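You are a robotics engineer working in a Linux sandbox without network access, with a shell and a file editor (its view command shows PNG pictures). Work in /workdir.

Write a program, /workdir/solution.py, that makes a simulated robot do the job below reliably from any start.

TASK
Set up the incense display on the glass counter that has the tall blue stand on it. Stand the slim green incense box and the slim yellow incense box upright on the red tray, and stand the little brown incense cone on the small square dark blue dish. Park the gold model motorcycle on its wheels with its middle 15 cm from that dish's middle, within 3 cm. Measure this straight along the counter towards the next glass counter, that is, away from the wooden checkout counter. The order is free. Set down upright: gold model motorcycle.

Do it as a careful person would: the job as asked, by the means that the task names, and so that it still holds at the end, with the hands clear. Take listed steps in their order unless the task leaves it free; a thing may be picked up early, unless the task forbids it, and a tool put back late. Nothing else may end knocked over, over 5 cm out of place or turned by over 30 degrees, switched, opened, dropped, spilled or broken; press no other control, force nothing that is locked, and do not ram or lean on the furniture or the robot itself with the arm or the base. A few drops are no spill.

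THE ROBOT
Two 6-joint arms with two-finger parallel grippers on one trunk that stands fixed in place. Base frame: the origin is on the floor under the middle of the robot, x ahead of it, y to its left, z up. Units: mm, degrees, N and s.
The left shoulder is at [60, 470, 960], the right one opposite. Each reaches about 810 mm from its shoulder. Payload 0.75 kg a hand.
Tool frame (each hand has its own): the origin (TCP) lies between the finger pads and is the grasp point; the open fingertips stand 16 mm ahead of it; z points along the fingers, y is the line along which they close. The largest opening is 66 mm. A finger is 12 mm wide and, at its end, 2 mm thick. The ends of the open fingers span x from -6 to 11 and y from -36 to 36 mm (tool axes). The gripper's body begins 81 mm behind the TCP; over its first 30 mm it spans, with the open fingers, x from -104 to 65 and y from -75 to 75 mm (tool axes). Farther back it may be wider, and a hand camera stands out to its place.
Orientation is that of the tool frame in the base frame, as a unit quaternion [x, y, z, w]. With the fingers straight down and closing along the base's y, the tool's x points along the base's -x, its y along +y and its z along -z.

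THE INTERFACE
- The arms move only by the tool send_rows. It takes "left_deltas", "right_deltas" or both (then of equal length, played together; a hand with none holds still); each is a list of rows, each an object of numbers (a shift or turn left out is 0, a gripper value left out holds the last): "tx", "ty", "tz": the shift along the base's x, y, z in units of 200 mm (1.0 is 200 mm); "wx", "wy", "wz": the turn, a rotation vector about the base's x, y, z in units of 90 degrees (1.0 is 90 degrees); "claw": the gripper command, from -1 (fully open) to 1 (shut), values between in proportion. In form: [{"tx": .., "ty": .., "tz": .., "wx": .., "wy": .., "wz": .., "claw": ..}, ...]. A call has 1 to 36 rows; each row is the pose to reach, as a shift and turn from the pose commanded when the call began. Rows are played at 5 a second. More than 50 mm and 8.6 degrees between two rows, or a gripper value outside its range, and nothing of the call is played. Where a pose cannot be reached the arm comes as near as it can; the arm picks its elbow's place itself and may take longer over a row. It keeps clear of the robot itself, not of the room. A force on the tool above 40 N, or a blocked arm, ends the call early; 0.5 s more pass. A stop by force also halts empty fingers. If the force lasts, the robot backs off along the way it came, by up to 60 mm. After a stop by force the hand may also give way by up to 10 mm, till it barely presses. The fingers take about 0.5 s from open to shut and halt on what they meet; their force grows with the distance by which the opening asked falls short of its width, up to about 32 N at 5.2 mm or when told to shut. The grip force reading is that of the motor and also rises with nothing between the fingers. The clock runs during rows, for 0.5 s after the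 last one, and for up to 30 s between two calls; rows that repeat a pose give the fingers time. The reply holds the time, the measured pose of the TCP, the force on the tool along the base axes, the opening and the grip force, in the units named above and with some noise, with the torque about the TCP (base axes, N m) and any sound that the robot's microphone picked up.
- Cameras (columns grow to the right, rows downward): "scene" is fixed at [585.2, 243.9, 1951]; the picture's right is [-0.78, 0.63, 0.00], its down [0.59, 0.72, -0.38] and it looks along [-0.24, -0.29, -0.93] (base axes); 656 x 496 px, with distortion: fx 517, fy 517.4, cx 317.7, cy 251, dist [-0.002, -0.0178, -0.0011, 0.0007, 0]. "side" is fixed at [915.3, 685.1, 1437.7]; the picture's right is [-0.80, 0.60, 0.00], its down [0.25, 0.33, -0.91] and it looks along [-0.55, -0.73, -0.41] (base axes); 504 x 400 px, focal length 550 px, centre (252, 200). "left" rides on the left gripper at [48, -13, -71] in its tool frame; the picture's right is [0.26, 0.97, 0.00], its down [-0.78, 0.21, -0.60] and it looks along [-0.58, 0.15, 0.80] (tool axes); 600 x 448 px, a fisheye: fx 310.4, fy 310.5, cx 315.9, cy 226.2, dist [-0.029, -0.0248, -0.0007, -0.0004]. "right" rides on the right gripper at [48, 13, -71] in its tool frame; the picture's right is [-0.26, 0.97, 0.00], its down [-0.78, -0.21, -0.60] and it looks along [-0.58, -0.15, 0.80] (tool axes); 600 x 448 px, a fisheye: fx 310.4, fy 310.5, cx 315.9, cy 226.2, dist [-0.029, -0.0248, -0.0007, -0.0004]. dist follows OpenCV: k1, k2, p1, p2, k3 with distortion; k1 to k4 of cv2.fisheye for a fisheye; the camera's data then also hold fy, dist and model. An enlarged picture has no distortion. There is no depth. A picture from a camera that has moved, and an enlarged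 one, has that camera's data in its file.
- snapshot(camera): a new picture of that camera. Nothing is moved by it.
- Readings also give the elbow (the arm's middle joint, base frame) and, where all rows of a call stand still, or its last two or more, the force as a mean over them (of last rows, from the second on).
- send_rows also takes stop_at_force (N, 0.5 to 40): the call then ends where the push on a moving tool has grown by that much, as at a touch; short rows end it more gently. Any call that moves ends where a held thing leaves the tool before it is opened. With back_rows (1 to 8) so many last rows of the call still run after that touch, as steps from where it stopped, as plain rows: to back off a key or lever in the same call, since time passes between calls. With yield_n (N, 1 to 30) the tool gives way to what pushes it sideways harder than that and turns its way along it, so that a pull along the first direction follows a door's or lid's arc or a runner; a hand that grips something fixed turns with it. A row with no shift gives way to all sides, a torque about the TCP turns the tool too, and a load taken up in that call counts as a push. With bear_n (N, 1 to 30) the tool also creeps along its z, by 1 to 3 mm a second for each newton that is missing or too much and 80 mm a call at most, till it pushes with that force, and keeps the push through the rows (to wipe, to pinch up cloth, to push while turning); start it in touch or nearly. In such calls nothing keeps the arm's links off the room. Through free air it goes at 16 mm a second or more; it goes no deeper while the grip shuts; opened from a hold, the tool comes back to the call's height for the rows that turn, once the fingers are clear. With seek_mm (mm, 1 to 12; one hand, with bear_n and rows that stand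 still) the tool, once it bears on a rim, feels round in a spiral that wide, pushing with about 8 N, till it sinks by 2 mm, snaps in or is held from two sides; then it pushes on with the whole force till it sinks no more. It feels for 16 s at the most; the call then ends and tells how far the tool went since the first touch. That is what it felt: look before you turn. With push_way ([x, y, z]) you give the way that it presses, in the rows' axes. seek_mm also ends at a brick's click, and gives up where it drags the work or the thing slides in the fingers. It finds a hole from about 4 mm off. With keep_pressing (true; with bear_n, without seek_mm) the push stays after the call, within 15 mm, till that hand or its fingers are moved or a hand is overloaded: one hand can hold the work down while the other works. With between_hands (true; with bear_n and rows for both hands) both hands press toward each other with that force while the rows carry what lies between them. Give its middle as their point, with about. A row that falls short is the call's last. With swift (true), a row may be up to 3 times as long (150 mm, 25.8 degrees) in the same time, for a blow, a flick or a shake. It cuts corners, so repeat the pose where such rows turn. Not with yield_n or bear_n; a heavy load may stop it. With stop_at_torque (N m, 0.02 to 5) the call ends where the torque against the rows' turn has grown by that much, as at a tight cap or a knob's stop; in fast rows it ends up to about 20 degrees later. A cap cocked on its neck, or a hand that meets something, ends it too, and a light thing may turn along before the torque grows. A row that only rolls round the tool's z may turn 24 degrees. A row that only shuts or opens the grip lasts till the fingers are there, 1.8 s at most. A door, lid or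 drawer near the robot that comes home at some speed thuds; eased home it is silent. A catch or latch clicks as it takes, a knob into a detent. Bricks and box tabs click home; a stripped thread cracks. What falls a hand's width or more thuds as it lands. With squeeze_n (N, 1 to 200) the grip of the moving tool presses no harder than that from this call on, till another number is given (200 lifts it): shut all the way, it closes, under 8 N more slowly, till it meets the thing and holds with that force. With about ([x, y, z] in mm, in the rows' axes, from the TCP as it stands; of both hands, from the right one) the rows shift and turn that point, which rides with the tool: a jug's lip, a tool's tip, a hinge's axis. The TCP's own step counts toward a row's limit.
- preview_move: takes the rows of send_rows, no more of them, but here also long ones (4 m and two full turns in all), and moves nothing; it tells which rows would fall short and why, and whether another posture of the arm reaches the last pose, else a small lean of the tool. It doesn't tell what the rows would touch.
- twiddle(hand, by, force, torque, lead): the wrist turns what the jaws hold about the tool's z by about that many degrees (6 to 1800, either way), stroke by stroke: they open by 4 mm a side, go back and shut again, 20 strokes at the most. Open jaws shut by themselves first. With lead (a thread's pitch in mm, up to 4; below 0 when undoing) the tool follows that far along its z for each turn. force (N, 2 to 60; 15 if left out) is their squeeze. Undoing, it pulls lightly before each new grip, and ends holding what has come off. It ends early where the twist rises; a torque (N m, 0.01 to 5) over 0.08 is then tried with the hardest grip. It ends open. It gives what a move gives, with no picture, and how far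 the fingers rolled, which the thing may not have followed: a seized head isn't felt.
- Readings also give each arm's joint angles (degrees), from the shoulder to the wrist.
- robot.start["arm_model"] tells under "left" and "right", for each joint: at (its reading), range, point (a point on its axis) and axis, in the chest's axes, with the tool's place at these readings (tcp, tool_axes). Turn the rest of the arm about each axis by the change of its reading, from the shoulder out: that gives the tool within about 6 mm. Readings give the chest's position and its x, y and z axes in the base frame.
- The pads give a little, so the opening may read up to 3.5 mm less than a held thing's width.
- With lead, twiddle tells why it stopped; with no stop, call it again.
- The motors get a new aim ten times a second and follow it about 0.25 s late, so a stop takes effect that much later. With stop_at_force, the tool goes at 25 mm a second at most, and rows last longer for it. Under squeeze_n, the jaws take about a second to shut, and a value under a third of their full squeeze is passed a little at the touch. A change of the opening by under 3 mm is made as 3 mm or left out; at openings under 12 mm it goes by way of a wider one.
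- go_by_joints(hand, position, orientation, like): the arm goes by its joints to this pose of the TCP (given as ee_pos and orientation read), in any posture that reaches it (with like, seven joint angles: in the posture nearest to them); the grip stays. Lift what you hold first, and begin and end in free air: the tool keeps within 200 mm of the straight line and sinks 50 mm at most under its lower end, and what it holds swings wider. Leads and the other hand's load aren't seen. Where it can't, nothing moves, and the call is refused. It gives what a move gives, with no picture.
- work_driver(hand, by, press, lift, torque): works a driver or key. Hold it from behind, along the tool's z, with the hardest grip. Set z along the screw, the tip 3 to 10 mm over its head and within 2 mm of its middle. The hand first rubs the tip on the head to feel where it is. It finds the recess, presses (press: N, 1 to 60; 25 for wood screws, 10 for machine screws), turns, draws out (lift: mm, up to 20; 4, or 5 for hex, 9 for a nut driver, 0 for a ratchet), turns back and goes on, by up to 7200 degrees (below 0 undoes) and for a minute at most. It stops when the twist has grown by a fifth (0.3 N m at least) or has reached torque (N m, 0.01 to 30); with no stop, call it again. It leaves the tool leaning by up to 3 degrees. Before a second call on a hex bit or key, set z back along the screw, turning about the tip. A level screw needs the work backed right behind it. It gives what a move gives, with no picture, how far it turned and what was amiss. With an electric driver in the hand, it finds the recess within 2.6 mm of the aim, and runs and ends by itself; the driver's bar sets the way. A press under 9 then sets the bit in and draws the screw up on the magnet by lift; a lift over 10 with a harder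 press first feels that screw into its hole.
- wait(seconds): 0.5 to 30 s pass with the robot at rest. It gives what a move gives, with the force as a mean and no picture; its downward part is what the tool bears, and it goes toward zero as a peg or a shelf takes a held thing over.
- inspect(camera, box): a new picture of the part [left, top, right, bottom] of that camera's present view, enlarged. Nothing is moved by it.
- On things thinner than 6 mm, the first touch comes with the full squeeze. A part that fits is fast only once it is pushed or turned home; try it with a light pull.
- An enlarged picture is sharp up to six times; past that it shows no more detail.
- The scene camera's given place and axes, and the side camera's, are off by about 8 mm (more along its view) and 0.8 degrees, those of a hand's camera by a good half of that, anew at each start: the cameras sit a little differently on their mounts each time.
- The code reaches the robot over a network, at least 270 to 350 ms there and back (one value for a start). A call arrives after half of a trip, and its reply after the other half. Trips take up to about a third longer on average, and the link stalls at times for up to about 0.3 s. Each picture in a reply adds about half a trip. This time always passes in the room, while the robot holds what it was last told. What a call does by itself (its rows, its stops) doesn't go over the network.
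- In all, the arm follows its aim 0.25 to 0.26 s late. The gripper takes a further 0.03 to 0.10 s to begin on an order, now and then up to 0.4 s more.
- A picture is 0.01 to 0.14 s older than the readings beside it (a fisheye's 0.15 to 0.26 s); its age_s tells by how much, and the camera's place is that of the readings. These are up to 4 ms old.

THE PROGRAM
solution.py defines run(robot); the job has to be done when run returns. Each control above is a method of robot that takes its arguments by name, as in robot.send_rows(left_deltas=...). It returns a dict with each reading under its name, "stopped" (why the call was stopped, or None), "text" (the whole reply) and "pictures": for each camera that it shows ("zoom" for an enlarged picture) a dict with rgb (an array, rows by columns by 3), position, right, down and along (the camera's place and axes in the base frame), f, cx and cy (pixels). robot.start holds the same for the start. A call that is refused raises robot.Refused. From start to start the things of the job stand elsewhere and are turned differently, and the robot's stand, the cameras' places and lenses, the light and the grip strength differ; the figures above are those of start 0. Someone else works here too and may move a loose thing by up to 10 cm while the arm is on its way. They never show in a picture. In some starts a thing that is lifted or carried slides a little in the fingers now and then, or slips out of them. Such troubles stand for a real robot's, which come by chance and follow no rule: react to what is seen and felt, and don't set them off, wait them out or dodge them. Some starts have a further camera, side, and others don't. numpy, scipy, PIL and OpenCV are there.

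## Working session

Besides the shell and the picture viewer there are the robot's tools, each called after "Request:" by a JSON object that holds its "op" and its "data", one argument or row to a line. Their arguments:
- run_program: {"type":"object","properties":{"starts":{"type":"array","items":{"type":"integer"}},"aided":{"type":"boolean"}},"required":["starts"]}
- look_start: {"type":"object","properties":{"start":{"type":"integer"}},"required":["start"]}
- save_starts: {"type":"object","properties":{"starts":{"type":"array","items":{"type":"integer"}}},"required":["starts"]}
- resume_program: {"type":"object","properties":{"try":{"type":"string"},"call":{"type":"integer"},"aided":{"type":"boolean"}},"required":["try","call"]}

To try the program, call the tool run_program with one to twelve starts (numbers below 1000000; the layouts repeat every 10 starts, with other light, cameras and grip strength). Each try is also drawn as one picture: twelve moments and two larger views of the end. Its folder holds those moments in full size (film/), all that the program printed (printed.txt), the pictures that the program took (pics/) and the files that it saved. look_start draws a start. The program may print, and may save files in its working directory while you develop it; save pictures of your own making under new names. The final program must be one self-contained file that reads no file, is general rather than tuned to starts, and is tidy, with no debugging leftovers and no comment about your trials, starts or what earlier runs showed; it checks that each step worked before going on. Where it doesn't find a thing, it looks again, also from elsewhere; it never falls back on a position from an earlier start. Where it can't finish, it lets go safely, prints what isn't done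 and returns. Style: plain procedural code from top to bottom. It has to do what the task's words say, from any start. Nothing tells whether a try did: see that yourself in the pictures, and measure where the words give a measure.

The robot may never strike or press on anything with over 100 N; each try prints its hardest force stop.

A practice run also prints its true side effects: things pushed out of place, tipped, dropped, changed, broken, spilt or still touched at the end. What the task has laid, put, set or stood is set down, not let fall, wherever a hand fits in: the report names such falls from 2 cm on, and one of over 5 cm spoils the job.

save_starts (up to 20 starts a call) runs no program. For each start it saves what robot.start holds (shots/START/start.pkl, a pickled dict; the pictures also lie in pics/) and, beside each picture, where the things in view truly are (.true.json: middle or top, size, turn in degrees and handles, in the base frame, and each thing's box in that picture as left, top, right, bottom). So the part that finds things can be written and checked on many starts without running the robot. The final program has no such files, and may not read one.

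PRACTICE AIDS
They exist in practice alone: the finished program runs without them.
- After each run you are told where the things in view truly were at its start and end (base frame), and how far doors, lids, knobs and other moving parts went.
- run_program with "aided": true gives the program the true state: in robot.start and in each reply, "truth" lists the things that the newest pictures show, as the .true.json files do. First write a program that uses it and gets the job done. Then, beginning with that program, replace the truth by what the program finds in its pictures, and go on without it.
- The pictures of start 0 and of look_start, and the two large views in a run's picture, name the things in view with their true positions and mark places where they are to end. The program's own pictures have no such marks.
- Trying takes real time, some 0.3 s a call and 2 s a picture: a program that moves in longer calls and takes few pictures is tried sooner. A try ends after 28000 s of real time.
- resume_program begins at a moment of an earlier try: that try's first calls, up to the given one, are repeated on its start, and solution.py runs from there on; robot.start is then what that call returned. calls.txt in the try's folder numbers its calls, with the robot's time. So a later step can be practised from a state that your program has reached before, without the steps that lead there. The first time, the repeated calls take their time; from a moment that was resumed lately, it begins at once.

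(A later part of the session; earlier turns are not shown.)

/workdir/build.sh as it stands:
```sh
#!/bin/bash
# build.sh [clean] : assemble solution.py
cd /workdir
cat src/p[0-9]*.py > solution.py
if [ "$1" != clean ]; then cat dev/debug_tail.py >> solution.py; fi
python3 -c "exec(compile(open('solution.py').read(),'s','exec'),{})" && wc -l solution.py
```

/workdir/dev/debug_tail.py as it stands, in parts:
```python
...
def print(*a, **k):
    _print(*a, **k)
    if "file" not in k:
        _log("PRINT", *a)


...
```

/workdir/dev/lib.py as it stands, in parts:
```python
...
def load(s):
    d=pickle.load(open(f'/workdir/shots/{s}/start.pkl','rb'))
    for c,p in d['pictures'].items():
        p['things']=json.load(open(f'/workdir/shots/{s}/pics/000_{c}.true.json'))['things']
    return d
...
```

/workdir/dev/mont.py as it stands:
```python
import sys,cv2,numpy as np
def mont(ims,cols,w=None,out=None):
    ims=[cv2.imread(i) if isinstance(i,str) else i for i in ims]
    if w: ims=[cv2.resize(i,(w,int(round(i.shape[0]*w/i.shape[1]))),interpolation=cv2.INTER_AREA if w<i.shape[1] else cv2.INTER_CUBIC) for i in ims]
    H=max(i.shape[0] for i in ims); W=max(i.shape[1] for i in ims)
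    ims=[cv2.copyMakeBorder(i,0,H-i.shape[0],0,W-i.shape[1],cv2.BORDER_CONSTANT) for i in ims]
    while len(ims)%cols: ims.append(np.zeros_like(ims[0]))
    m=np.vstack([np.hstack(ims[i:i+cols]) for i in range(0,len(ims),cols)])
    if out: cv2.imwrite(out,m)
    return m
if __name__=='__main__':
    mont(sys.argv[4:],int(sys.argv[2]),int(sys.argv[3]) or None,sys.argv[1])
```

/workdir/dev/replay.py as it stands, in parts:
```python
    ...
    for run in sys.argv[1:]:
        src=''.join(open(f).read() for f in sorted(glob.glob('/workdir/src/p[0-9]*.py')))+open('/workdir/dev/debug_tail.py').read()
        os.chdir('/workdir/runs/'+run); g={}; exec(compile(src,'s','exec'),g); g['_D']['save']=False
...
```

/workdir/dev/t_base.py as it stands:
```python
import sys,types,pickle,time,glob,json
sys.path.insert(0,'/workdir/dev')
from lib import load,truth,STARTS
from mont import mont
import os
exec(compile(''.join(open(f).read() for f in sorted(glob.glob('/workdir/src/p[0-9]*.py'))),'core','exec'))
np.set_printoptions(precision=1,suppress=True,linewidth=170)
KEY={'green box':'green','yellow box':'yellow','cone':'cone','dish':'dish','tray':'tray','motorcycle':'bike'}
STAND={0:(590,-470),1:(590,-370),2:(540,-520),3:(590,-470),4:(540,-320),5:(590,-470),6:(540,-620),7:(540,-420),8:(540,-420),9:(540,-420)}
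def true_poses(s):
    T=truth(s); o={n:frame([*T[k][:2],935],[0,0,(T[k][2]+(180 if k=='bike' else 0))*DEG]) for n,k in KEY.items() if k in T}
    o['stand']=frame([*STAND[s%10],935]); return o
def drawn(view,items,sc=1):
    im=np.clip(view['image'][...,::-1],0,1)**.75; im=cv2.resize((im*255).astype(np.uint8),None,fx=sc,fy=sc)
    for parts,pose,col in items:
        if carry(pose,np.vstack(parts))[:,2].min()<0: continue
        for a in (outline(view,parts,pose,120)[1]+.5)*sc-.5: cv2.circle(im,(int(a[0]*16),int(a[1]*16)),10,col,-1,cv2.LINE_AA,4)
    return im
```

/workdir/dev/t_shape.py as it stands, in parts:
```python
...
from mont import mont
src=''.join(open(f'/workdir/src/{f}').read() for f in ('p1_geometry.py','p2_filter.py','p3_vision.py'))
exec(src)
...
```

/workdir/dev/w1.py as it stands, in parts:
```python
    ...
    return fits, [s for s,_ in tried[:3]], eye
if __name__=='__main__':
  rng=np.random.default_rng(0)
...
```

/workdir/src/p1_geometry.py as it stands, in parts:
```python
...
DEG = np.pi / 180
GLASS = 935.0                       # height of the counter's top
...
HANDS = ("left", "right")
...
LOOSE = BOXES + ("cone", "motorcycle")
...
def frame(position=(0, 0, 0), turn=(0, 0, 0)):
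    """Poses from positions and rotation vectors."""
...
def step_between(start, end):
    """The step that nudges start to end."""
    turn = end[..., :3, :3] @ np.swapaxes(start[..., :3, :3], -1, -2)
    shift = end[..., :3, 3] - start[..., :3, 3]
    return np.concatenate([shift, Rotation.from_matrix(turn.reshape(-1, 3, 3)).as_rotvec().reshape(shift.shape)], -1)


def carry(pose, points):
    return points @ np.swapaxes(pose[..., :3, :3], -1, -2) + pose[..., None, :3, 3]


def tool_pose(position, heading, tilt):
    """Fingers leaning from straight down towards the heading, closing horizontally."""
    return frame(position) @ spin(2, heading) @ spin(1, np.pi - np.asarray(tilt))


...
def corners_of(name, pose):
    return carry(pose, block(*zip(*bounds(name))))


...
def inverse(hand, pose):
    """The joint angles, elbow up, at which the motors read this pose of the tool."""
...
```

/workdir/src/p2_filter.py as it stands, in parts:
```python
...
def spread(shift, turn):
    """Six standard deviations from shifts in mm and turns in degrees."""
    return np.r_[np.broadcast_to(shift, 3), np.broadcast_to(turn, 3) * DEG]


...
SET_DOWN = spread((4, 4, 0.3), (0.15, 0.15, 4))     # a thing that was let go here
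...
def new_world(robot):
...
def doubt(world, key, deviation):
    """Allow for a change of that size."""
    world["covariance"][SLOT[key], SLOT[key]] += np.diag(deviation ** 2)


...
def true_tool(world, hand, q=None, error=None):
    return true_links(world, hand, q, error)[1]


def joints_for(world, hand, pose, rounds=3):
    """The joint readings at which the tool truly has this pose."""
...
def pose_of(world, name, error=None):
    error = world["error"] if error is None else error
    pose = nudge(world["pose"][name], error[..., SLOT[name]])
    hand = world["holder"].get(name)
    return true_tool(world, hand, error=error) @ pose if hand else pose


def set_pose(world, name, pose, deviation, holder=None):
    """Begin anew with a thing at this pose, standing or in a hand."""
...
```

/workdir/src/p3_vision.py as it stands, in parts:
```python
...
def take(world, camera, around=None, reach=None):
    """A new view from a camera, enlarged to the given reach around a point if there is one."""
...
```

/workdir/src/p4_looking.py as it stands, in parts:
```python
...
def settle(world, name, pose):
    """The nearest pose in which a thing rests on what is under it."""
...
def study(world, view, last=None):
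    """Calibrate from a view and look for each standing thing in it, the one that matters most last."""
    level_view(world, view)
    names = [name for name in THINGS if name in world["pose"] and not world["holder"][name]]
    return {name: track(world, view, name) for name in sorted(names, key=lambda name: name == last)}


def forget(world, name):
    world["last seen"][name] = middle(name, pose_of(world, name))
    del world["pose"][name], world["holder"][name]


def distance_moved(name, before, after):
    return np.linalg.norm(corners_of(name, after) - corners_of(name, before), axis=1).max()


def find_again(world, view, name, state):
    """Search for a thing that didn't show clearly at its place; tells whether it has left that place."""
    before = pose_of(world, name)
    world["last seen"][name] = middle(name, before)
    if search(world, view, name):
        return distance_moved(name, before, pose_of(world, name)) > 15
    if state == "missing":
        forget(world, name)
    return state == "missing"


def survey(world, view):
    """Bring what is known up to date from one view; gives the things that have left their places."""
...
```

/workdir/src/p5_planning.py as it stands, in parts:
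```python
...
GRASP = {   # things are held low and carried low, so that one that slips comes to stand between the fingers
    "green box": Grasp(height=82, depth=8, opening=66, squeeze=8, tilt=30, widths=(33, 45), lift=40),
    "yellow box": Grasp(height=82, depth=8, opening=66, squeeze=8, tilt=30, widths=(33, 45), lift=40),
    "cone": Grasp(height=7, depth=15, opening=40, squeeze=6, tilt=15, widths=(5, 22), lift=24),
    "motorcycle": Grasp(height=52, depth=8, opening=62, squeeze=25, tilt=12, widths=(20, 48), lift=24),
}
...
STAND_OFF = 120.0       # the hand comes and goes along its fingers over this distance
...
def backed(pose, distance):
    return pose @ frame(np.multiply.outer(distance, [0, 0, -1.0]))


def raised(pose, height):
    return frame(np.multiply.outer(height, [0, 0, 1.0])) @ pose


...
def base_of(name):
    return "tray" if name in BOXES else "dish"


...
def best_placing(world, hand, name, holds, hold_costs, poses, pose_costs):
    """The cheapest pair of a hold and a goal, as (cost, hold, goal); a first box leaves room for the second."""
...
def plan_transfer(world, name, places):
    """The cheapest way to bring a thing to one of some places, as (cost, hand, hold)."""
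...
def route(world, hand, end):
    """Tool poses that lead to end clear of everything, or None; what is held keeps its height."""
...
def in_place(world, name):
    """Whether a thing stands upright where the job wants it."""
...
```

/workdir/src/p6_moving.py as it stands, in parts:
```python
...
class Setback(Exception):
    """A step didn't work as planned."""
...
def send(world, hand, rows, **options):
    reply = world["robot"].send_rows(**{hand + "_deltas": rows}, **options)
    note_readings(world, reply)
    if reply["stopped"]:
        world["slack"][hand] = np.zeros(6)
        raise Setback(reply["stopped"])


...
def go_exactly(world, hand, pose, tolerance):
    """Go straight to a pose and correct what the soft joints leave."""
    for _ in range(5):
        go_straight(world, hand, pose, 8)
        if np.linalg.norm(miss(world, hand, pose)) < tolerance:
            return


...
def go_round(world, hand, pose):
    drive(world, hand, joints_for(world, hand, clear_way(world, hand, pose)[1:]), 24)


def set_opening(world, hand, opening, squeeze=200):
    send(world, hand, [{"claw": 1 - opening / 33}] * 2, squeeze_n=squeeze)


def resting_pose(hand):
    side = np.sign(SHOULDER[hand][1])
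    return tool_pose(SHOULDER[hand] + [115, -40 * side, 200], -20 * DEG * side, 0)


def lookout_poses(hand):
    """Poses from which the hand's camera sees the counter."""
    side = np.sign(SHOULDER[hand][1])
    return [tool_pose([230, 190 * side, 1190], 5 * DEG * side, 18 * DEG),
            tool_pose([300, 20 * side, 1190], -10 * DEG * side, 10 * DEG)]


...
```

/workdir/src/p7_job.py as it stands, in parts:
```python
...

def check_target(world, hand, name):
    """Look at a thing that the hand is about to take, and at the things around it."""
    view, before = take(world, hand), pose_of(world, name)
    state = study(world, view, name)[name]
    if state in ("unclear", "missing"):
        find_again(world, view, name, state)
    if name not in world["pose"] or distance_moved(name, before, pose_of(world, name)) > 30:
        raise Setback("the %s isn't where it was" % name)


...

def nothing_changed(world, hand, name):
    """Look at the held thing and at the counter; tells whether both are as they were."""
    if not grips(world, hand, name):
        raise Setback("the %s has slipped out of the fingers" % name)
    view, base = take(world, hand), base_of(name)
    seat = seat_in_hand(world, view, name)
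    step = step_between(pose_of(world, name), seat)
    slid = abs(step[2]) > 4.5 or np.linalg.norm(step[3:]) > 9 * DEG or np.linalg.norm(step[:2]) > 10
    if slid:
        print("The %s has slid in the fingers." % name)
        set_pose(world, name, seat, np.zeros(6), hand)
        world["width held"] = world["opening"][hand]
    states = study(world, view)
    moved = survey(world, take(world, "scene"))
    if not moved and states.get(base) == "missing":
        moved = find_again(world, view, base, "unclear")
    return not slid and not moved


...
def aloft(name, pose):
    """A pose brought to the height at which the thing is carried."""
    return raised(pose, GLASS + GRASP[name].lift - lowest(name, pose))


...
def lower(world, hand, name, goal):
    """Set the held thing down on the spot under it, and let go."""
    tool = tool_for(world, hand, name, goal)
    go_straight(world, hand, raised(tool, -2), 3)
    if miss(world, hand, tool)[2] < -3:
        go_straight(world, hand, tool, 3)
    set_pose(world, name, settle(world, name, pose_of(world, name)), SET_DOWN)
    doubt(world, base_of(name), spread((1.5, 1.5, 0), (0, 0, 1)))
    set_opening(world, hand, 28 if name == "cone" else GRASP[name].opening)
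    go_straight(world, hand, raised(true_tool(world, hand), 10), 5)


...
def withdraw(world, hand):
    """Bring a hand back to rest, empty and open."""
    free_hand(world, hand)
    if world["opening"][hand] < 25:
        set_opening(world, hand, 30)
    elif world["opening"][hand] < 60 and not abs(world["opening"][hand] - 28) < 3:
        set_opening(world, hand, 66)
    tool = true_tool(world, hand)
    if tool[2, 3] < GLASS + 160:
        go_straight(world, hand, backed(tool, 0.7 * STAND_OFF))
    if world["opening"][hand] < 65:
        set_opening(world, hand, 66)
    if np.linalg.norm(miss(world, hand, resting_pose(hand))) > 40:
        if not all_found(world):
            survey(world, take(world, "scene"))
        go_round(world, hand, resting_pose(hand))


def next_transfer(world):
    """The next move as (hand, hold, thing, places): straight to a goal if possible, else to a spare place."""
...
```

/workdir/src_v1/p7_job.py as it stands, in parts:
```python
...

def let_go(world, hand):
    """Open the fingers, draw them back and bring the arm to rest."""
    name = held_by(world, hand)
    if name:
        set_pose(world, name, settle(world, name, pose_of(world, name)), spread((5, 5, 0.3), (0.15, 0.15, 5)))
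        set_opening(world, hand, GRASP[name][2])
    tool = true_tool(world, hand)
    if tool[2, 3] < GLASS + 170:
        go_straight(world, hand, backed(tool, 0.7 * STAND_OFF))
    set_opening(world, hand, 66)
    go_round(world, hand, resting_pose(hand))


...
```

```bash
cd /workdir && cat > dev/ed.py <<'EOF'
def sub(path, old, new, count=1):
    path = '/workdir/' + path
    s = open(path).read()
    assert old in s, (path, old[:60])
    open(path, 'w').write(s.replace(old, new, count))
def between(path, a, b, new):
    path = '/workdir/' + path
    s = open(path).read()
    i = s.index(a); j = s.index(b, i) if b else len(s)
    open(path, 'w').write(s[:i] + new + s[j:])
P1,P2,P3,P4,P5,P6,P7=['src/'+f for f in ('p1_geometry.py','p2_filter.py','p3_vision.py','p4_looking.py','p5_planning.py','p6_moving.py','p7_job.py')]
DBG='dev/debug_tail.py'
EOF
cd dev && python3 - <<'EOF'
from ed import *
between(P4,'def distance_moved(','def find_again(','''def has_moved(name, before, after, limit):
    travel = np.linalg.norm(corners_of(name, after) - corners_of(name, before), axis=1).max()
    return travel > limit or np.linalg.norm(step_between(before, after)[3:]) > 20 * DEG


''')
sub(P4,'return distance_moved(name, before, pose_of(world, name)) > 15','return has_moved(name, before, pose_of(world, name), 15)')
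between(P7,'def check_target(','def nothing_changed(','''def check_target(world, hand, name, limit):
    """Look at a thing that the hand is about to take, and at the things around it."""
    view, before = take(world, hand), pose_of(world, name)
    state = study(world, view, name)[name]
    if state in ("unclear", "missing"):
        find_again(world, view, name, state)
    if name not in world["pose"] or has_moved(name, before, pose_of(world, name), limit):
        raise Setback("the %s isn't where it was" % name)
    moved = survey(world, take(world, "scene"))
    if moved:
        raise Setback("moved: " + ", ".join(sorted(moved)))


def pick_up(world, hand, name, hold):
    """Approach a thing in steps, looking before each, and shut the fingers on it."""
    grasp = GRASP[name]
    go_round(world, hand, backed(pose_of(world, name) @ hold, STAND_OFF))
    set_opening(world, hand, grasp.opening)
    for distance, then in ((STAND_OFF, 50), (50, 10), (10, 0)):
        check_target(world, hand, name, 12 + distance / 6)
        go_exactly(world, hand, backed(pose_of(world, name) @ hold, then), 2.5 + then / 15)
    pose, tool = pose_of(world, name), true_tool(world, hand)
    off_centre = tool[:3, 1] @ (carry(pose, np.array([[0, 0, grasp.height]]))[0] - tool[:3, 3])
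    set_pose(world, name, frame(-off_centre * tool[:3, 1]) @ pose, np.zeros(6), hand)
    set_opening(world, hand, 0, grasp.squeeze)
    world["width held"] = world["opening"][hand]
    if not grips(world, hand, name):
        raise Setback("the fingers didn't get hold of the %s" % name)


def grips(world, hand, name):
    least, most = GRASP[name].widths
    return least < world["opening"][hand] < most


def let_go(world, hand):
    """Open the fingers wide enough to leave what is between them."""
    set_opening(world, hand, float(np.clip(2 * world["opening"][hand], 24, 66)))


''')
sub(P7,'''    set_pose(world, name, settle(world, name, pose_of(world, name)), SET_DOWN)
    doubt(world, base_of(name), spread((1.5, 1.5, 0), (0, 0, 1)))
    set_opening(world, hand, 28 if name == "cone" else GRASP[name].opening)
''','''    pose = settle(world, name, pose_of(world, name))
    let_go(world, hand)
    set_pose(world, name, pose, SET_DOWN)
    doubt(world, base_of(name), spread((1.5, 1.5, 0), (0, 0, 1)))
''')
sub(P7,'''        else:
            forget(world, name)
''','''        else:
            let_go(world, hand)
            forget(world, name)
''')
between(P7,'    if world["opening"][hand] < 25:','    tool = true_tool(world, hand)\n    if tool[2, 3] < GLASS + 160','')
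sub(P5,'opening=62, squeeze=25','opening=66, squeeze=25')
sub(P6,'''def set_opening(world, hand, opening, squeeze=200):
    send(world, hand, [{"claw": 1 - opening / 33}] * 2, squeeze_n=squeeze)''','''def set_opening(world, hand, opening, squeeze=200):
    if opening == 0 or abs(opening - world["opening"][hand]) > 1.5:
        send(world, hand, [{"claw": 1 - opening / 33}] * 2, squeeze_n=squeeze)''')
sub(P7,'''    if world["opening"][hand] < 65:
        set_opening(world, hand, 66)
''','''    set_opening(world, hand, 66)
''')
EOF
cat > t6.py <<'EOF'
from t_base import *
def setup(s,T=None):
    d=load(s); w=new_world(types.SimpleNamespace(start=d)); T=T or true_poses(s); w['tries']=[]
    for n in T: set_pose(w,n,T[n],spread(.4,.1))
    for h in HANDS: w['joints'][h]=inverse(h,resting_pose(h))
    return w
def ht(T): return '%4.0f/%2.0f'%(np.arctan2(-T[0,1],T[1,1])/DEG,np.arccos(-T[2,2])/DEG)
def simulate(w,say=print):
    notes=[]
    for k in range(8):
        t0=time.time(); tr=next_transfer(w); t1=time.time()
        if not tr: break
        h,hold,n,places=tr; w['tries'].append(n)
        c=plan_transfer(w,n,places)[0]
        a=pose_of(w,n)@hold; R=[]
        def go(T):
            r=route(w,h,T); R.append('None' if r is None else '%.0f/%.0f'%(np.linalg.norm(np.diff(r[:,:3,3],axis=0),axis=1).sum(),r[:,2,3].max()-max(r[0,2,3],r[-1,2,3])))
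            w['joints'][h]=joints_for(w,h,T)
        go(backed(a,STAND_OFF)); w['joints'][h]=joints_for(w,h,a); set_pose(w,n,pose_of(w,n),np.zeros(6),h)
        w['joints'][h]=joints_for(w,h,raised(a,GRASP[n].lift))
        c2,_,goal=best_placing(w,h,n,hold[None],np.zeros(1),*places(w,n)); b=goal@hold
        go(aloft(n,goal)@hold); set_pose(w,n,goal,spread(.4,.1)); w['joints'][h]=joints_for(w,h,backed(b,84)); go(resting_pose(h))
        say('  %-11s %5s cost %5.1f'%(n,h,c),ht(a),ht(b),goal[:2,3],joints_for(w,h,b)[1:5]/DEG,R,places.__name__,'%.1fs %.1fs'%(t1-t0,time.time()-t1))
        if 'None' in R: notes.append('noroute%d '%R.index('None')+n)
        if places is not goals: notes.append('spare '+n)
        elif c>40: notes.append('cost%.0f %s'%(c,n))
    return notes+['UNDONE '+n for n in LOOSE if not in_place(w,n)]
if __name__=='__main__':
  for h in HANDS: print(inverse(h,resting_pose(h))/DEG,*[inverse(h,p)/DEG for p in lookout_poses(h)])
  for s in range(10):
    print('layout',s); print(simulate(setup(s)))
EOF
python3 t6.py
```

```text
[-19.2 -40.1 104.   -0.  116.1   0.8] [-69.2  -5.9  73.2  18.1 106.8 -68. ] [-65.1  37.7  11.2  10.  124.9 -48.9]
[ 19.2 -40.1 104.    0.  116.1  -0.8] [ 69.2  -5.9  73.2 -18.1 106.8  68. ] [ 65.1  37.7  11.2 -10.  124.9  48.9]
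layout 0
  yellow box  right cost   2.1   29/54   30/54 [630.9 -55.4] [ 41.   49.  -10.6  36.8] ['206/0', '330/0', '535/0'] goals 0.8s 1.5s
  green box   right cost   0.2   41/36   30/36 [ 611.5 -139.2] [36.6 48.3 -0.8 59.2] ['375/0', '285/0', '485/1'] goals 0.4s 1.4s
  cone         left cost   0.1   -2/18  -30/18 [526. 130.] [34.  60.5  2.3 67.7] ['320/0', '178/0', '460/0'] goals 0.2s 1.1s
  motorcycle   left cost   0.6   -0/ 6   -0/ 6 [526. 280.] [26.8 64.5  2.3 83.2] ['272/0', '132/0', '392/0'] goals 0.0s 1.5s
[]
layout 1
  yellow box  right cost   1.2   30/48   45/48 [598.7 -55.1] [37.7 51.6 10.3 43.5] ['242/0', '297/0', '565/9'] goals 1.3s 1.9s
  green box   right cost   2.0   72/30   15/30 [ 553.3 -138.9] [ 30.   57.4 -12.2  65.1] ['423/0', '156/0', '473/0'] goals 0.8s 1.8s
  cone         left cost   0.1  -56/18    0/18 [467.  86.] [34.1 60.2 13.8 73.8] ['491/0', '172/0', '469/0'] goals 0.2s 1.1s
  motorcycle   left cost   9.2   -0/12   -0/12 [467. 236.] [16.  81.8  6.7 72.2] ['301/0', '99/0', '357/0'] goals 0.0s 1.6s
[]
layout 2
  green box   right cost   1.7   74/48   30/48 [612.1 -52.4] [41.5 44.9 -9.3 46.4] ['418/0', '254/0', '526/0'] goals 0.9s 1.6s
  yellow box  right cost   0.1   79/30   30/30 [ 575.3 -132.8] [34.3 50.1 -2.1 65.7] ['284/0', '196/0', '474/0'] goals 0.5s 1.5s
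  cone         left cost   0.4  -13/18  -30/18 [547. 150.] [35.4 58.1  1.2 68.6] ['305/0', '288/0', '465/0'] goals 0.2s 1.1s
  motorcycle   left cost   9.2   -0/12   -0/12 [547. 300.] [25.  67.9  4.4 75.9] ['251/0', '197/0', '394/0'] goals 0.0s 1.5s
[]
layout 3
  yellow box  right cost   2.9  -31/60   15/60 [ 711.3 -154.1] [ 43.8  47.2 -23.9  32. ] ['366/0', '328/0', '546/0'] goals 0.4s 1.5s
  green box   right cost   0.9   27/42   30/42 [ 631.5 -121.8] [39.  46.5 -1.4 52.5] ['459/0', '313/0', '504/0'] goals 0.2s 1.4s
  cone         left cost   4.0  -13/48  -15/48 [636. 131.] [36.9 66.6 27.6 33.4] ['447/0', '118/0', '518/0'] goals 0.1s 1.1s
  motorcycle   left cost   3.1   -0/30   -0/30 [636. 281.] [32.9 58.9 12.2 60.5] ['259/0', '194/0', '455/0'] goals 0.0s 1.5s
[]
layout 4
  yellow box  right cost   1.9   76/48   45/48 [552.8  10.5] [39.8 48.   1.  44.2] ['320/0', '294/0', '609/0'] goals 1.3s 1.9s
  green box   right cost   1.3   86/48   -0/48 [ 568.5 -117.5] [ 30.4  64.3 -39.9  54.4] ['461/0', '291/0', '578/0'] goals 0.7s 1.7s
  cone         left cost   0.3   -3/24   -0/24 [549. 164.] [32.4 64.6 15.8 64.3] ['330/0', '164/0', '466/0'] goals 0.2s 1.1s
  motorcycle   left cost   9.3   -0/12   -0/12 [549. 314.] [24.3 69.   4.  75.4] ['290/0', '119/0', '393/0'] goals 0.0s 1.5s
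[]
layout 5
  green box   right cost   5.6   -4/54   45/54 [587.  -23.9] [36.6 56.8  9.3 33.1] ['279/0', '270/0', '525/0'] goals 0.7s 1.7s
  yellow box  right cost   0.1   -0/30   30/30 [ 584.8 -154.5] [33.2 51.9 -0.7 64.9] ['233/0', '229/0', '477/0'] goals 0.6s 1.5s
  cone         left cost   0.7  -60/30   45/30 [455. 147.] [33.1 65.4 29.9 85.6] ['414/0', '159/0', '429/0'] goals 0.3s 1.2s
  motorcycle   left cost   9.2   -0/12   -0/12 [455. 297.] [ 8.3 92.6  5.6 68.4] ['323/0', '74/0', '316/0'] goals 0.0s 1.5s
[]
layout 6
  yellow box  right cost   2.1  -42/54   15/54 [ 754.6 -310.3] [42.9 45.4  3.5 37.7] ['216/0', '484/0', '529/0'] goals 0.9s 1.9s
  green box   right cost   0.0    6/30   15/30 [ 633.4 -266.2] [32.3 53.5 -3.  64.3] ['311/0', '140/0', '453/0'] goals 0.4s 1.4s
  cone        right cost   0.4   42/24   45/24 [ 510. -102.] [30.3 68.2  3.2 57.7] ['494/0', '188/0', '453/0'] goals 0.1s 1.1s
  motorcycle   left cost   5.3   -0/30  -15/30 [510.  48.] [38.  50.  17.3 67.1] ['468/0', '232/0', '486/0'] goals 0.0s 1.4s
[]
layout 7
  green box   right cost   2.1   -7/54   45/54 [614.  -31.3] [41.4 48.2 11.6 37.3] ['409/0', '318/0', '567/0'] goals 0.7s 1.6s
  yellow box  right cost   0.7  -28/42   15/42 [ 610.3 -138.7] [ 33.1  56.8 -17.3  51.2] ['304/0', '210/0', '517/1'] goals 0.2s 1.3s
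  cone         left cost   1.3   38/36  -30/36 [599. 152.] [32.1 69.3  0.6 42.6] ['359/0', '402/0', '478/0'] goals 0.1s 1.0s
  motorcycle   left cost   9.4   -0/18   -0/18 [599. 302.] [31.8 57.7  6.1 73.6] ['250/0', '275/0', '435/0'] goals 0.0s 1.5s
[]
layout 8
  green box   right cost   0.1   58/36   45/36 [541.5 -50. ] [35.4 50.3  3.3 58.4] ['457/0', '275/0', '530/23'] goals 1.5s 2.0s
  yellow box  right cost   0.1  -22/30   30/30 [ 532.4 -144.8] [23.6 67.8 -3.2 58.8] ['275/0', '192/0', '460/0'] goals 0.7s 1.6s
  cone         left cost   0.0  -39/18  -30/18 [549. 151.] [35.6 57.6  1.2 68.8] ['246/0', '223/0', '460/0'] goals 0.3s 1.2s
  motorcycle   left cost   0.3   -0/12   -0/12 [549. 301.] [25.3 67.4  4.3 76.1] ['226/0', '172/0', '395/0'] goals 0.0s 1.5s
[]
layout 9
  green box   right cost   3.3   12/54   -0/54 [ 678. -158.] [ 43.7  44.  -36.8  50. ] ['374/0', '268/0', '580/0'] goals 0.9s 1.7s
  yellow box  right cost   5.6  -27/60  -30/60 [ 589.7 -161.7] [ 42.6  49.4 -59.7  77.4] ['309/0', '162/0', '487/0'] goals 0.4s 1.4s
  cone         left cost   0.2  -42/24  -30/24 [553. 132.] [34.  61.9  2.4 60.2] ['360/0', '167/0', '470/0'] goals 0.2s 1.1s
  motorcycle   left cost   0.3   -0/12   -0/12 [553. 282.] [27.8 63.4  4.7 77.8] ['270/0', '127/0', '407/0'] goals 0.0s 1.4s
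[]
```

```bash
cd /workdir/dev && python3 - <<'EOF'
from t_base import *
for p,h,t in (([330,100,1180],-25,25),([340,130,1180],-30,20),([360,150,1170],-30,20),([330,60,1180],-20,30)):
    print(p,inverse('left',tool_pose(p,h*DEG,t*DEG))/DEG)
EOF
python3 - <<'EOF'
from ed import *
sub(P6,'tool_pose([300, 20 * side, 1190], -10 * DEG * side, 10 * DEG)','tool_pose([330, 100 * side, 1180], -25 * DEG * side, 25 * DEG)')
EOF
cd .. && ./build.sh
```

```text
[330, 100, 1180] [-59.9   9.7  57.6  14.   91.7 -31.9]
[340, 130, 1180] [-54.2   8.3  58.2   8.1  95.1 -22.2]
[360, 150, 1170] [-49.9   6.5  62.6   6.7  91.9 -18.6]
[330, 60, 1180] [-64.9  16.2  49.9  20.7  91.6 -40.2]
1580 solution.py
```

Request:
{"op": "run_program", "data": {
  "starts": [14,15,12,2,5,6],
  "aided": true
}}

```text
start 14: the program ran to its end; ended at 394 s after 289 calls; force stops 0; side effects: incense cone tipped; picture: runs/011_start14/film.png
truly, at the start (base frame, mm): incense box middle [313.0, -125.0, 1005.0], turned -14.0 degrees; rolling tray top [581.0, -51.0, 939.0], turned -83.0 degrees; incense box middle [323.0, 43.0, 1005.0], turned 176.0 degrees; incense cone middle [386.0, 162.0, 951.0], turned -93.0 degrees; incense dish top [549.0, 164.0, 939.0], turned -180.0 degrees; gold motorcycle ornament middle [442.0, 292.0, 980.0], turned -180.0 degrees; far case glass top top [545.0, -35.0, 935.0], turned 90.0 degrees; cone carton middle [360.0, -600.0, 1107.0], turned 92.0 degrees; blue counter display middle [540.0, -320.0, 1110.0], turned 90.0 degrees; pouch pack middle [511.0, -384.0, 1147.0], turned 90.0 degrees; pouch pack middle [512.0, -326.0, 1147.0], turned 90.0 degrees; cone carton middle [360.0, -600.0, 992.0], turned 92.0 degrees; pouch pack middle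 [511.0, -268.0, 1147.0], turned 90.0 degrees; pouch pack middle [579.0, -384.0, 1062.0], turned 90.0 degrees; pouch pack middle [577.0, -326.0, 1062.0], turned 90.0 degrees; incense dish middle [549.0, 164.0, 939.0], turned -180.0 degrees
truly, at the end (base frame, mm): incense box middle [531.0, 7.0, 1009.0], turned -45.0 degrees; rolling tray top [582.0, -51.0, 939.0], turned -83.0 degrees; incense box middle [568.0, -117.0, 1009.0], turned 90.0 degrees; incense cone middle [388.0, 161.0, 940.0], turned -74.0 degrees; incense dish top [549.0, 164.0, 939.0], turned -180.0 degrees; gold motorcycle ornament middle [551.0, 312.0, 980.0], turned -180.0 degrees; far case glass top top [545.0, -35.0, 935.0], turned 90.0 degrees; cone carton middle [360.0, -600.0, 1107.0], turned 92.0 degrees; cone carton middle [360.0, -600.0, 992.0], turned 92.0 degrees; blue counter display middle [540.0, -320.0, 1110.0], turned 90.0 degrees; rolling paper box middle [420.0, 580.0, 1000.0], turned 92.0 degrees; rolling paper box middle [420.0, 580.0, 974.0], turned 90.0 degrees; pouch pack middle [511.0, -384.0, 1147.0], turned 90.0 degrees; pouch pack middle [512.0, -326.0, 1147.0], turned 90.0 degrees; rolling paper box middle [420.0, 580.0, 948.0], turned 84.0 degrees; pouch pack middle [511.0, -268.0, 1147.0], turned 90.0 degrees
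The yellow box has slid in the fingers.
Trying again: stopped in row 7 (left hand): the held thing left the tool; the commanded pose is now the measured one
The motorcycle has slid in the fingers.
Not in place: cone
calls 289, robot time 393, cpu 59

start 15: the program ran to its end; ended at 312 s after 183 calls; force stops 0; side effects: none; picture: runs/011_start15/film.png
truly, at the start (base frame, mm): incense box middle [400.0, -283.0, 1005.0], turned -180.0 degrees; rolling tray top [596.0, -91.0, 939.0], turned 80.0 degrees; incense box middle [392.0, -198.0, 1005.0], turned -4.0 degrees; incense cone middle [371.0, 13.0, 951.0], turned 180.0 degrees; incense dish top [455.0, 147.0, 939.0], turned -180.0 degrees; gold motorcycle ornament middle [439.0, 228.0, 980.0], turned -180.0 degrees; far case glass top top [595.0, -185.0, 935.0], turned 90.0 degrees; incense dish middle [455.0, 147.0, 939.0], turned -180.0 degrees; pouch pack middle [561.0, -418.0, 1147.0], turned 90.0 degrees; rolling tray middle [596.0, -91.0, 944.0], turned 80.0 degrees; blue counter display middle [590.0, -470.0, 1110.0], turned 90.0 degrees; pouch pack middle [562.0, -476.0, 1147.0], turned 90.0 degrees; pouch pack middle [627.0, -418.0, 1062.0], turned 90.0 degrees; glass pipe middle [462.0, -152.0, 729.0], turned 87.0 degrees; glass pipe middle [456.0, -247.0, 729.0], turned 90.0 degrees; glass pipe middle [456.0, 39.0, 729.0], turned 89.0 degrees
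truly, at the end (base frame, mm): incense box middle [585.0, -153.0, 1009.0], turned -150.0 degrees; rolling tray top [596.0, -91.0, 939.0], turned 80.0 degrees; incense box middle [589.0, -21.0, 1009.0], turned 45.0 degrees; incense cone middle [453.0, 146.0, 955.0], turned -72.0 degrees; incense dish top [455.0, 147.0, 939.0], turned 180.0 degrees; gold motorcycle ornament middle [449.0, 299.0, 980.0], turned -178.0 degrees; far case glass top top [595.0, -185.0, 935.0], turned 90.0 degrees; rolling paper box middle [430.0, 479.0, 1000.0], turned 92.0 degrees; rolling paper box middle [430.0, 479.0, 974.0], turned 90.0 degrees; rolling paper box middle [430.0, 479.0, 948.0], turned 84.0 degrees; blue counter display middle [590.0, -470.0, 1110.0], turned 90.0 degrees; pouch pack middle [561.0, -418.0, 1147.0], turned 90.0 degrees; pouch pack middle [562.0, -476.0, 1147.0], turned 90.0 degrees; cone carton middle [410.0, -750.0, 1107.0], turned 92.0 degrees; cone carton middle [410.0, -750.0, 992.0], turned 92.0 degrees
The green box has slid in the fingers.
The display is set up.
calls 183, robot time 311, cpu 31

start 12: the program ran to its end; ended at 327 s after 205 calls; force stops 0; side effects: none; picture: runs/011_start12/film.png
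truly, at the start (base frame, mm): incense box middle [393.0, -203.0, 1005.0], turned -11.0 degrees; rolling tray top [615.0, -82.0, 939.0], turned -128.0 degrees; incense box middle [370.0, 27.0, 1005.0], turned -16.0 degrees; incense cone middle [295.0, 151.0, 951.0], turned 107.0 degrees; incense dish top [547.0, 150.0, 939.0], turned 180.0 degrees; gold motorcycle ornament middle [370.0, 261.0, 980.0], turned 180.0 degrees; far case glass top top [545.0, -235.0, 935.0], turned 90.0 degrees; incense dish middle [547.0, 150.0, 939.0], turned 180.0 degrees; rolling paper box middle [380.0, 515.0, 1000.0], turned 92.0 degrees; rolling paper box middle [380.0, 515.0, 974.0], turned 90.0 degrees; rolling paper box middle [380.0, 515.0, 948.0], turned 84.0 degrees; rolling tray middle [615.0, -82.0, 944.0], turned -128.0 degrees; glass pipe middle [404.0, 180.0, 729.0], turned 89.0 degrees; glass pipe middle [406.0, -11.0, 729.0], turned 89.0 degrees; glass pipe middle [407.0, 275.0, 729.0], turned 89.0 degrees; glass pipe middle [416.0, -107.0, 729.0], turned 89.0 degrees
truly, at the end (base frame, mm): incense box middle [558.0, -120.0, 1009.0], turned -59.0 degrees; rolling tray top [615.0, -82.0, 939.0], turned -128.0 degrees; incense box middle [610.0, -53.0, 1009.0], turned -60.0 degrees; incense cone middle [547.0, 150.0, 955.0], turned 103.0 degrees; incense dish top [548.0, 149.0, 939.0], turned 180.0 degrees; gold motorcycle ornament middle [548.0, 299.0, 980.0], turned -180.0 degrees; far case glass top top [545.0, -235.0, 935.0], turned 90.0 degrees; rolling paper box middle [380.0, 515.0, 1000.0], turned 92.0 degrees; rolling paper box middle [380.0, 515.0, 974.0], turned 90.0 degrees; rolling paper box middle [380.0, 515.0, 948.0], turned 84.0 degrees;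 blue counter display middle [540.0, -520.0, 1110.0], turned 90.0 degrees; cone carton middle [360.0, -800.0, 1107.0], turned 92.0 degrees; pouch pack middle [577.0, -468.0, 1062.0], turned 90.0 degrees; lighter carton middle [400.0, 800.0, 1065.0], turned 110.0 degrees; cone carton middle [360.0, -800.0, 992.0], turned 92.0 degrees
Trying again: the cone isn't where it was
The display is set up.
calls 205, robot time 326, cpu 34

start 2: the program ran to its end; ended at 340 s after 214 calls; force stops 0; side effects: none; picture: runs/011_start2/film.png
truly, at the start (base frame, mm): incense box middle [393.0, -203.0, 1005.0], turned -11.0 degrees; rolling tray top [615.0, -82.0, 939.0], turned -128.0 degrees; incense box middle [370.0, 27.0, 1005.0], turned -16.0 degrees; incense cone middle [295.0, 151.0, 951.0], turned 107.0 degrees; incense dish top [547.0, 150.0, 939.0], turned 180.0 degrees; gold motorcycle ornament middle [370.0, 261.0, 980.0], turned 180.0 degrees; far case glass top top [545.0, -235.0, 935.0], turned 90.0 degrees; incense dish middle [547.0, 150.0, 939.0], turned 180.0 degrees; rolling paper box middle [380.0, 515.0, 1000.0], turned 92.0 degrees; rolling paper box middle [380.0, 515.0, 974.0], turned 90.0 degrees; rolling paper box middle [380.0, 515.0, 948.0], turned 84.0 degrees; rolling tray middle [615.0, -82.0, 944.0], turned -128.0 degrees; glass pipe middle [404.0, 180.0, 729.0], turned 89.0 degrees; glass pipe middle [406.0, -11.0, 729.0], turned 89.0 degrees; glass pipe middle [416.0, -107.0, 729.0], turned 89.0 degrees; glass pipe middle [407.0, 275.0, 729.0], turned 89.0 degrees
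truly, at the end (base frame, mm): incense box middle [593.0, -176.0, 1009.0], turned -60.0 degrees; rolling tray top [615.0, -83.0, 939.0], turned -128.0 degrees; incense box middle [597.0, -70.0, 1009.0], turned -60.0 degrees; incense cone middle [545.0, 149.0, 955.0], turned 155.0 degrees; incense dish top [547.0, 150.0, 939.0], turned -180.0 degrees; gold motorcycle ornament middle [550.0, 299.0, 980.0], turned -180.0 degrees; far case glass top top [545.0, -235.0, 935.0], turned 90.0 degrees; rolling paper box middle [380.0, 515.0, 1000.0], turned 92.0 degrees; rolling paper box middle [380.0, 515.0, 974.0], turned 90.0 degrees; rolling paper box middle [380.0, 515.0, 948.0], turned 84.0 degrees; blue counter display middle [540.0, -520.0, 1110.0], turned 90.0 degrees; pouch pack middle [511.0, -468.0, 1147.0], turned 90.0 degrees; pouch pack middle [512.0, -526.0, 1147.0], turned 90.0 degrees; pouch pack middle [577.0, -468.0, 1062.0], turned 90.0 degrees; cone carton middle [360.0, -800.0, 1107.0], turned 92.0 degrees; pouch pack middle [577.0, -526.0, 1062.0], turned 90.0 degrees
Trying again: stopped in row 6 (left hand): the held thing left the tool; the commanded pose is now the measured one
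The display is set up.
calls 214, robot time 340, cpu 36

start 5: the program ran to its end; ended at 307 s after 186 calls; force stops 0; side effects: none; picture: runs/011_start5/film.png
truly, at the start (base frame, mm): incense box middle [400.0, -283.0, 1005.0], turned -180.0 degrees; rolling tray top [596.0, -91.0, 939.0], turned 80.0 degrees; incense box middle [392.0, -198.0, 1005.0], turned -4.0 degrees; incense cone middle [371.0, 13.0, 951.0], turned 180.0 degrees; incense dish top [455.0, 147.0, 939.0], turned -180.0 degrees; gold motorcycle ornament middle [439.0, 228.0, 980.0], turned -180.0 degrees; far case glass top top [595.0, -185.0, 935.0], turned 90.0 degrees; incense dish middle [455.0, 147.0, 939.0], turned -180.0 degrees; rolling tray middle [596.0, -91.0, 944.0], turned 80.0 degrees; pouch pack middle [561.0, -418.0, 1147.0], turned 90.0 degrees; rolling paper box middle [430.0, 479.0, 1000.0], turned 92.0 degrees; rolling paper box middle [430.0, 479.0, 974.0], turned 90.0 degrees; blue counter display middle [590.0, -470.0, 1110.0], turned 90.0 degrees; rolling paper box middle [430.0, 479.0, 948.0], turned 84.0 degrees; glass pipe middle [461.0, 135.0, 729.0], turned 86.0 degrees; glass pipe middle [462.0, -152.0, 729.0], turned 87.0 degrees
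truly, at the end (base frame, mm): incense box middle [583.0, -153.0, 1009.0], turned -150.0 degrees; rolling tray top [594.0, -92.0, 939.0], turned 80.0 degrees; incense box middle [584.0, -22.0, 1009.0], turned 45.0 degrees; incense cone middle [451.0, 143.0, 955.0], turned -83.0 degrees; incense dish top [455.0, 147.0, 939.0], turned 180.0 degrees; gold motorcycle ornament middle [455.0, 298.0, 980.0], turned -179.0 degrees; far case glass top top [595.0, -185.0, 935.0], turned 90.0 degrees; rolling paper box middle [430.0, 479.0, 1000.0], turned 92.0 degrees; rolling paper box middle [430.0, 479.0, 974.0], turned 90.0 degrees; rolling paper box middle [430.0, 479.0, 948.0], turned 84.0 degrees; blue counter display middle [590.0, -470.0, 1110.0], turned 90.0 degrees; pouch pack middle [561.0, -418.0, 1147.0], turned 90.0 degrees; pouch pack middle [562.0, -476.0, 1147.0], turned 90.0 degrees; cone carton middle [410.0, -750.0, 1107.0], turned 92.0 degrees; cone carton middle [410.0, -750.0, 992.0], turned 92.0 degrees
The yellow box has slid in the fingers.
The display is set up.
calls 186, robot time 307, cpu 31

start 6: the program ran to its end; ended at 297 s after 185 calls; force stops 0; side effects: none; picture: runs/011_start6/film.png
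truly, at the start (base frame, mm): incense box middle [412.0, -374.0, 1005.0], turned -42.0 degrees; rolling tray top [701.0, -269.0, 939.0], turned 160.0 degrees; incense box middle [494.0, -264.0, 1005.0], turned -84.0 degrees; incense cone middle [517.0, -23.0, 951.0], turned 72.0 degrees; incense dish top [510.0, -102.0, 939.0], turned -180.0 degrees; gold motorcycle ornament middle [567.0, 113.0, 980.0], turned -180.0 degrees; far case glass top top [545.0, -335.0, 935.0], turned 90.0 degrees; lighter carton middle [400.0, 700.0, 1065.0], turned 110.0 degrees; incense dish middle [510.0, -102.0, 939.0], turned -180.0 degrees; glass taster middle [582.0, 579.0, 1034.0], turned 100.0 degrees; glass taster middle [577.0, 605.0, 1034.0], turned 100.0 degrees; rolling paper box middle [531.0, 280.0, 1000.0], turned 92.0 degrees; glass taster middle [573.0, 632.0, 1034.0], turned 100.0 degrees; glass taster middle [568.0, 658.0, 1034.0], turned 100.0 degrees; rolling paper box middle [531.0, 280.0, 974.0], turned 90.0 degrees; glass taster middle [612.0, 584.0, 1034.0], turned 100.0 degrees
truly, at the end (base frame, mm): incense box middle [734.0, -302.0, 1009.0], turned -75.0 degrees; rolling tray top [701.0, -269.0, 939.0], turned 160.0 degrees; incense box middle [640.0, -247.0, 1009.0], turned -60.0 degrees; incense cone middle [510.0, -102.0, 955.0], turned 72.0 degrees; incense dish top [510.0, -102.0, 939.0], turned 180.0 degrees; gold motorcycle ornament middle [512.0, 46.0, 980.0], turned 166.0 degrees; far case glass top top [545.0, -335.0, 935.0], turned 90.0 degrees; blue counter display middle [540.0, -620.0, 1110.0], turned 90.0 degrees; rolling paper box middle [531.0, 280.0, 1000.0], turned 92.0 degrees; rolling paper box middle [531.0, 280.0, 974.0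], turned 90.0 degrees; pouch pack middle [577.0, -568.0, 1062.0], turned 90.0 degrees; rolling paper box middle [531.0, 280.0, 948.0], turned 84.0 degrees
The motorcycle has slid in the fingers.
The display is set up.
calls 185, robot time 296, cpu 33
```

```bash
cd /workdir; for r in 14 2; do echo == $r; grep -n -E "seat|STOP|PRINT|PLAN|opening|search|STAND|twin" runs/011_start$r/log.txt | cut -d: -f2- | sed 's/  */ /g' | cut -c1-130 | awk '/PLAN.*cone/{f=1} f' | head -42; done
```

```text
== 14
 123 185.8 PLAN left cone hold [ 0.4 -0.1 -0.9] goals
 125 192.5 opening left (40,) 40.0
 135 206.4 opening left (0, 6) 15.0
 137 208.6 seat cone [ 0. 0. -0.7 0. 0. 0. ] w14.7 low 24 e[ 1.6 1.1 -1.2] y0 t0/1
 139 213.3 STOPPED stopped in row 7 (left hand): the held thing left the tool; the commanded pose is now the measured one
 139 213.3 PRINT Trying again: stopped in row 7 (left hand): the held thing left the tool; the commanded pose is now the measured 
 140 214.7 opening left (24.0,) 24.0
 142 219.5 opening left (66,) 65.8
 148 219.5 search scene cone False 
 149 228.1 opening right (66,) 66.0
 154 228.1 search scene cone False 
 156 228.1 search side cone False 
 158 236.5 search left cone False 
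 160 240.2 search left cone False 
 160 240.2 opening left (66,) 65.8
 166 240.2 search scene cone False 
 169 254.4 search right cone False 
 171 258.0 search right cone False 
 171 258.0 opening right (66,) 66.0
 177 258.0 search scene cone False 
 178 268.1 PLAN left motorcycle hold [ 0.2 -0. -1. ] goals
 179 272.4 opening left (66,) 65.8
 186 272.4 search scene cone False 
 194 280.2 search scene cone False 
 202 287.0 search scene cone False 
 204 295.0 opening left (0, 25) 39.6
 206 297.2 seat motorcycle [ 0.9 0. -19.2 0.2 -1.8 0.8] w39.6 low 0 e[ 2.2 1. 18.7] y-2 t0/0
 206 297.2 PRINT The motorcycle has slid in the fingers.
 211 297.2 search scene cone False 
 213 303.2 seat motorcycle [-0.9 -0.1 0.1 -0.1 0.4 0.1] w39.6 low 24 e[ 1.4 0.5 -0. ] y-1 t1/1
 219 303.2 search scene cone False 
 221 310.9 seat motorcycle [ 0.1 -0.2 0.7 -0. -1. 0.1] w39.6 low 25 e[ 1.8 0.8 -0.3] y-0 t1/1
 227 310.9 search scene cone False 
 229 317.9 seat motorcycle [-1.5 -0. 0.3 0. 0.8 0. ] w39.6 low 23 e[1.2 0.6 0.4] y-0 t1/1
 234 317.9 search scene cone False 
 236 324.2 seat motorcycle [-0.7 0.1 0.6 0.1 -0. -0. ] w39.6 low 24 e[0.7 0.6 1.3] y-0 t0/2
 241 324.2 search scene cone False 
 245 332.1 seat motorcycle [ 0.1 0. 0.6 0.1 -0.7 0.1] w39.6 low 9 e[1.1 0.7 1.2] y0 t0/2
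 249 332.1 search scene cone False 
 251 339.1 opening left (66.0,) 65.8
 253 344.3 opening left (66,) 65.8
 259 344.3 search scene cone False 
== 2
 109 173.9 PLAN left cone hold [ 0.4 0.1 -0.9] goals
 111 180.6 opening left (40,) 40.0
 118 189.0 twin m0.59
 121 194.9 opening left (0, 6) 13.3
 122 197.4 STOPPED stopped in row 6 (left hand): the held thing left the tool; the commanded pose is now the measured one
 122 197.4 PRINT Trying again: stopped in row 6 (left hand): the held thing left the tool; the commanded pose is now the measured 
 123 198.8 opening left (24.0,) 24.1
 125 204.3 opening left (66,) 65.9
 127 204.3 search scene cone True [300.9 153.3 935. ] e[2.9 1.3 0. ] y0 t0/0
 128 210.3 opening right (66,) 66.1
 129 210.3 opening left (66,) 65.9
 129 210.3 opening right (66,) 66.1
 129 210.3 PLAN left motorcycle hold [ 0.2 0. -1. ] goals
 130 215.2 opening left (66,) 65.9
 140 228.6 opening left (0, 25) 39.8
 142 230.8 seat motorcycle [2.6 0.2 3.3 0.4 2.5 1. ] w39.8 low 20 e[ 2. 0.2 -2. ] y-0 t0/0
 145 235.2 seat motorcycle [1.5 0.5 3.9 0.7 2. 0.6] w39.8 low 25 e[ 2.5 1. -2.6] y-0 t0/0
 148 239.0 seat motorcycle [2.6 0.5 3.1 0.6 2.1 0.8] w39.8 low 21 e[ 2.5 -0.1 -1.6] y-0 t1/0
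 151 242.8 seat motorcycle [0. 0. 0. 0. 0. 0.] w39.8 low 23 e[ 2.8 0.1 -2.2] y-0 t0/0
 154 246.5 seat motorcycle [3.2 0.2 3. 0.6 2.6 1. ] w39.8 low 23 e[ 2.2 -0.5 -2.2] y-0 t0/0
 157 250.3 seat motorcycle [0. 0. 0. 0. 0. 0.] w39.8 low 23 e[ 2.4 0.5 -1.7] y0 t0/0
 161 254.5 seat motorcycle [0. 0. 0. 0. 0. 0.] w39.8 low 8 e[ 2.4 0.7 -0.4] y-0 t0/0
 164 260.6 opening left (66.0,) 65.7
 166 265.2 opening left (66,) 65.7
 167 270.4 opening right (66,) 66.1
 168 270.4 opening left (66,) 65.7
 168 270.4 opening right (66,) 66.1
 168 270.4 PLAN left cone hold [ 0.2 -0.3 -0.9] goals
 170 277.3 opening left (40,) 39.8
 180 291.7 opening left (0, 6) 14.2
 182 294.0 seat cone [0. 0. 0. 0. 0. 0.] w14.2 low 25 e[ 2.3 -1.4 -0.1] y0 t0/0
 185 298.2 seat cone [0. 0. 0. 0. 0. 0.] w14.2 low 25 e[ 3.1 -1.6 0.2] y0 t0/0
 188 301.7 seat cone [0. 0. 0. 0. 0. 0.] w14.2 low 24 e[ 3.3 -1.4 -0.2] y0 t0/1
 191 305.2 seat cone [0. 0. 0. 0. 0. 0.] w14.2 low 25 e[ 4. -2.1 -0.3] y0 t0/1
 194 308.6 seat cone [0. 0. 0. 0. 0. 0.] w14.2 low 23 e[ 3.5 -1.9 -0.3] y0 t0/1
 197 312.1 seat cone [0. 0. 0. 0. 0. 0.] w14.2 low 24 e[ 3.9 -2. -0. ] y0 t0/1
 200 315.6 seat cone [0. 0. 0. 0. 0. 0.] w14.2 low 24 e[ 3.7 -1.9 0.7] y0 t0/1
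 203 319.1 seat cone [0. 0. 0. 0. 0. 0.] w14.2 low 25 e[ 5. -1.5 -0.5] y0 t0/1
 206 321.9 seat cone [0. 0. 0. 0. 0. 0.] w14.2 low 13 e[ 5.3 -1.8 -0.5] y0 t0/1
 209 327.7 opening left (28.8,) 28.4
 212 333.7 opening left (66,) 66.1
 213 339.5 opening right (66,) 66.1
```

```bash
cd /workdir && for r in 14 15 12 2 5 6; do echo == $r; grep -E "STAND|twin" runs/011_start$r/log.txt | sed 's/  */ /g'; grep -B1 -A6 -E "PRINT (The .* slid|Trying again: the cone isn)" runs/011_start$r/log.txt | grep -E "seat|PRINT|search|cone" | sed 's/  */ /g' | cut -c1-130; done
```

```text
== 14
 6 6.8 STAND [ 540. -330.]
 60 85.5 twin m0.49
 33 53.5 seat yellow box [ -0.6 -0.6 -21.9 -0.4 0.2 -0.5] w39.4 low 13 e[ 2. 1.3 20.4] y1 t0/0
 33 53.5 PRINT The yellow box has slid in the fingers.
 206 297.2 seat motorcycle [ 0.9 0. -19.2 0.2 -1.8 0.8] w39.6 low 0 e[ 2.2 1. 18.7] y-2 t0/0
 206 297.2 PRINT The motorcycle has slid in the fingers.
== 15
 6 10.1 STAND [ 555. -465.]
 64 101.2 twin m0.78
 33 60.7 seat green box [ 1. -0. -31.7 0.3 0.3 0.3] w39.4 low 6 e[-5.4 -1.4 30.9] y-0 t0/0
 33 60.7 PRINT The green box has slid in the fingers.
== 12
 6 9.5 STAND [ 540. -525.]
 70 114.0 twin m0.42
 116 187.1 search left cone True [308.8 75.8 935. ] e[-0.3 1.8 0. ] y0 t0/0
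 116 187.1 PRINT Trying again: the cone isn't where it was
== 2
 6 9.2 STAND [ 525. -510.]
 42 69.8 twin m0.75
 45 73.3 twin m0.83
 118 189.0 twin m0.59
== 5
 6 9.6 STAND [ 585. -450.]
 19 34.0 twin m0.52
 53 84.9 twin m0.77
 56 88.5 twin m0.79
 83 138.2 seat yellow box [ 1. -1.2 -18.8 -0.6 -0.1 0.3] w39.4 low 21 e[-3.3 0.3 19.8] y0 t0/1
 83 138.2 PRINT The yellow box has slid in the fingers.
== 6
 6 7.2 STAND [ 510. -660.]
 11 7.2 twin m0.72
 22 37.3 twin m0.26
 28 46.1 twin m0.67
 49 75.3 twin m0.49
 52 79.1 twin m0.65
 74 118.3 twin m0.28
 146 237.1 twin m0.80
 165 265.2 seat motorcycle [ 0.8 -0.1 4.7 -0. -1.8 -0.6] w39.7 low 29 e[-1.4 1.7 -3.3] y-0 t1/1
 165 265.2 PRINT The motorcycle has slid in the fingers.
 165 265.2 cone seen m0.99 v1.00 c0.76 e[-1.3 -0.3 0.1] y0 t0/0 
```

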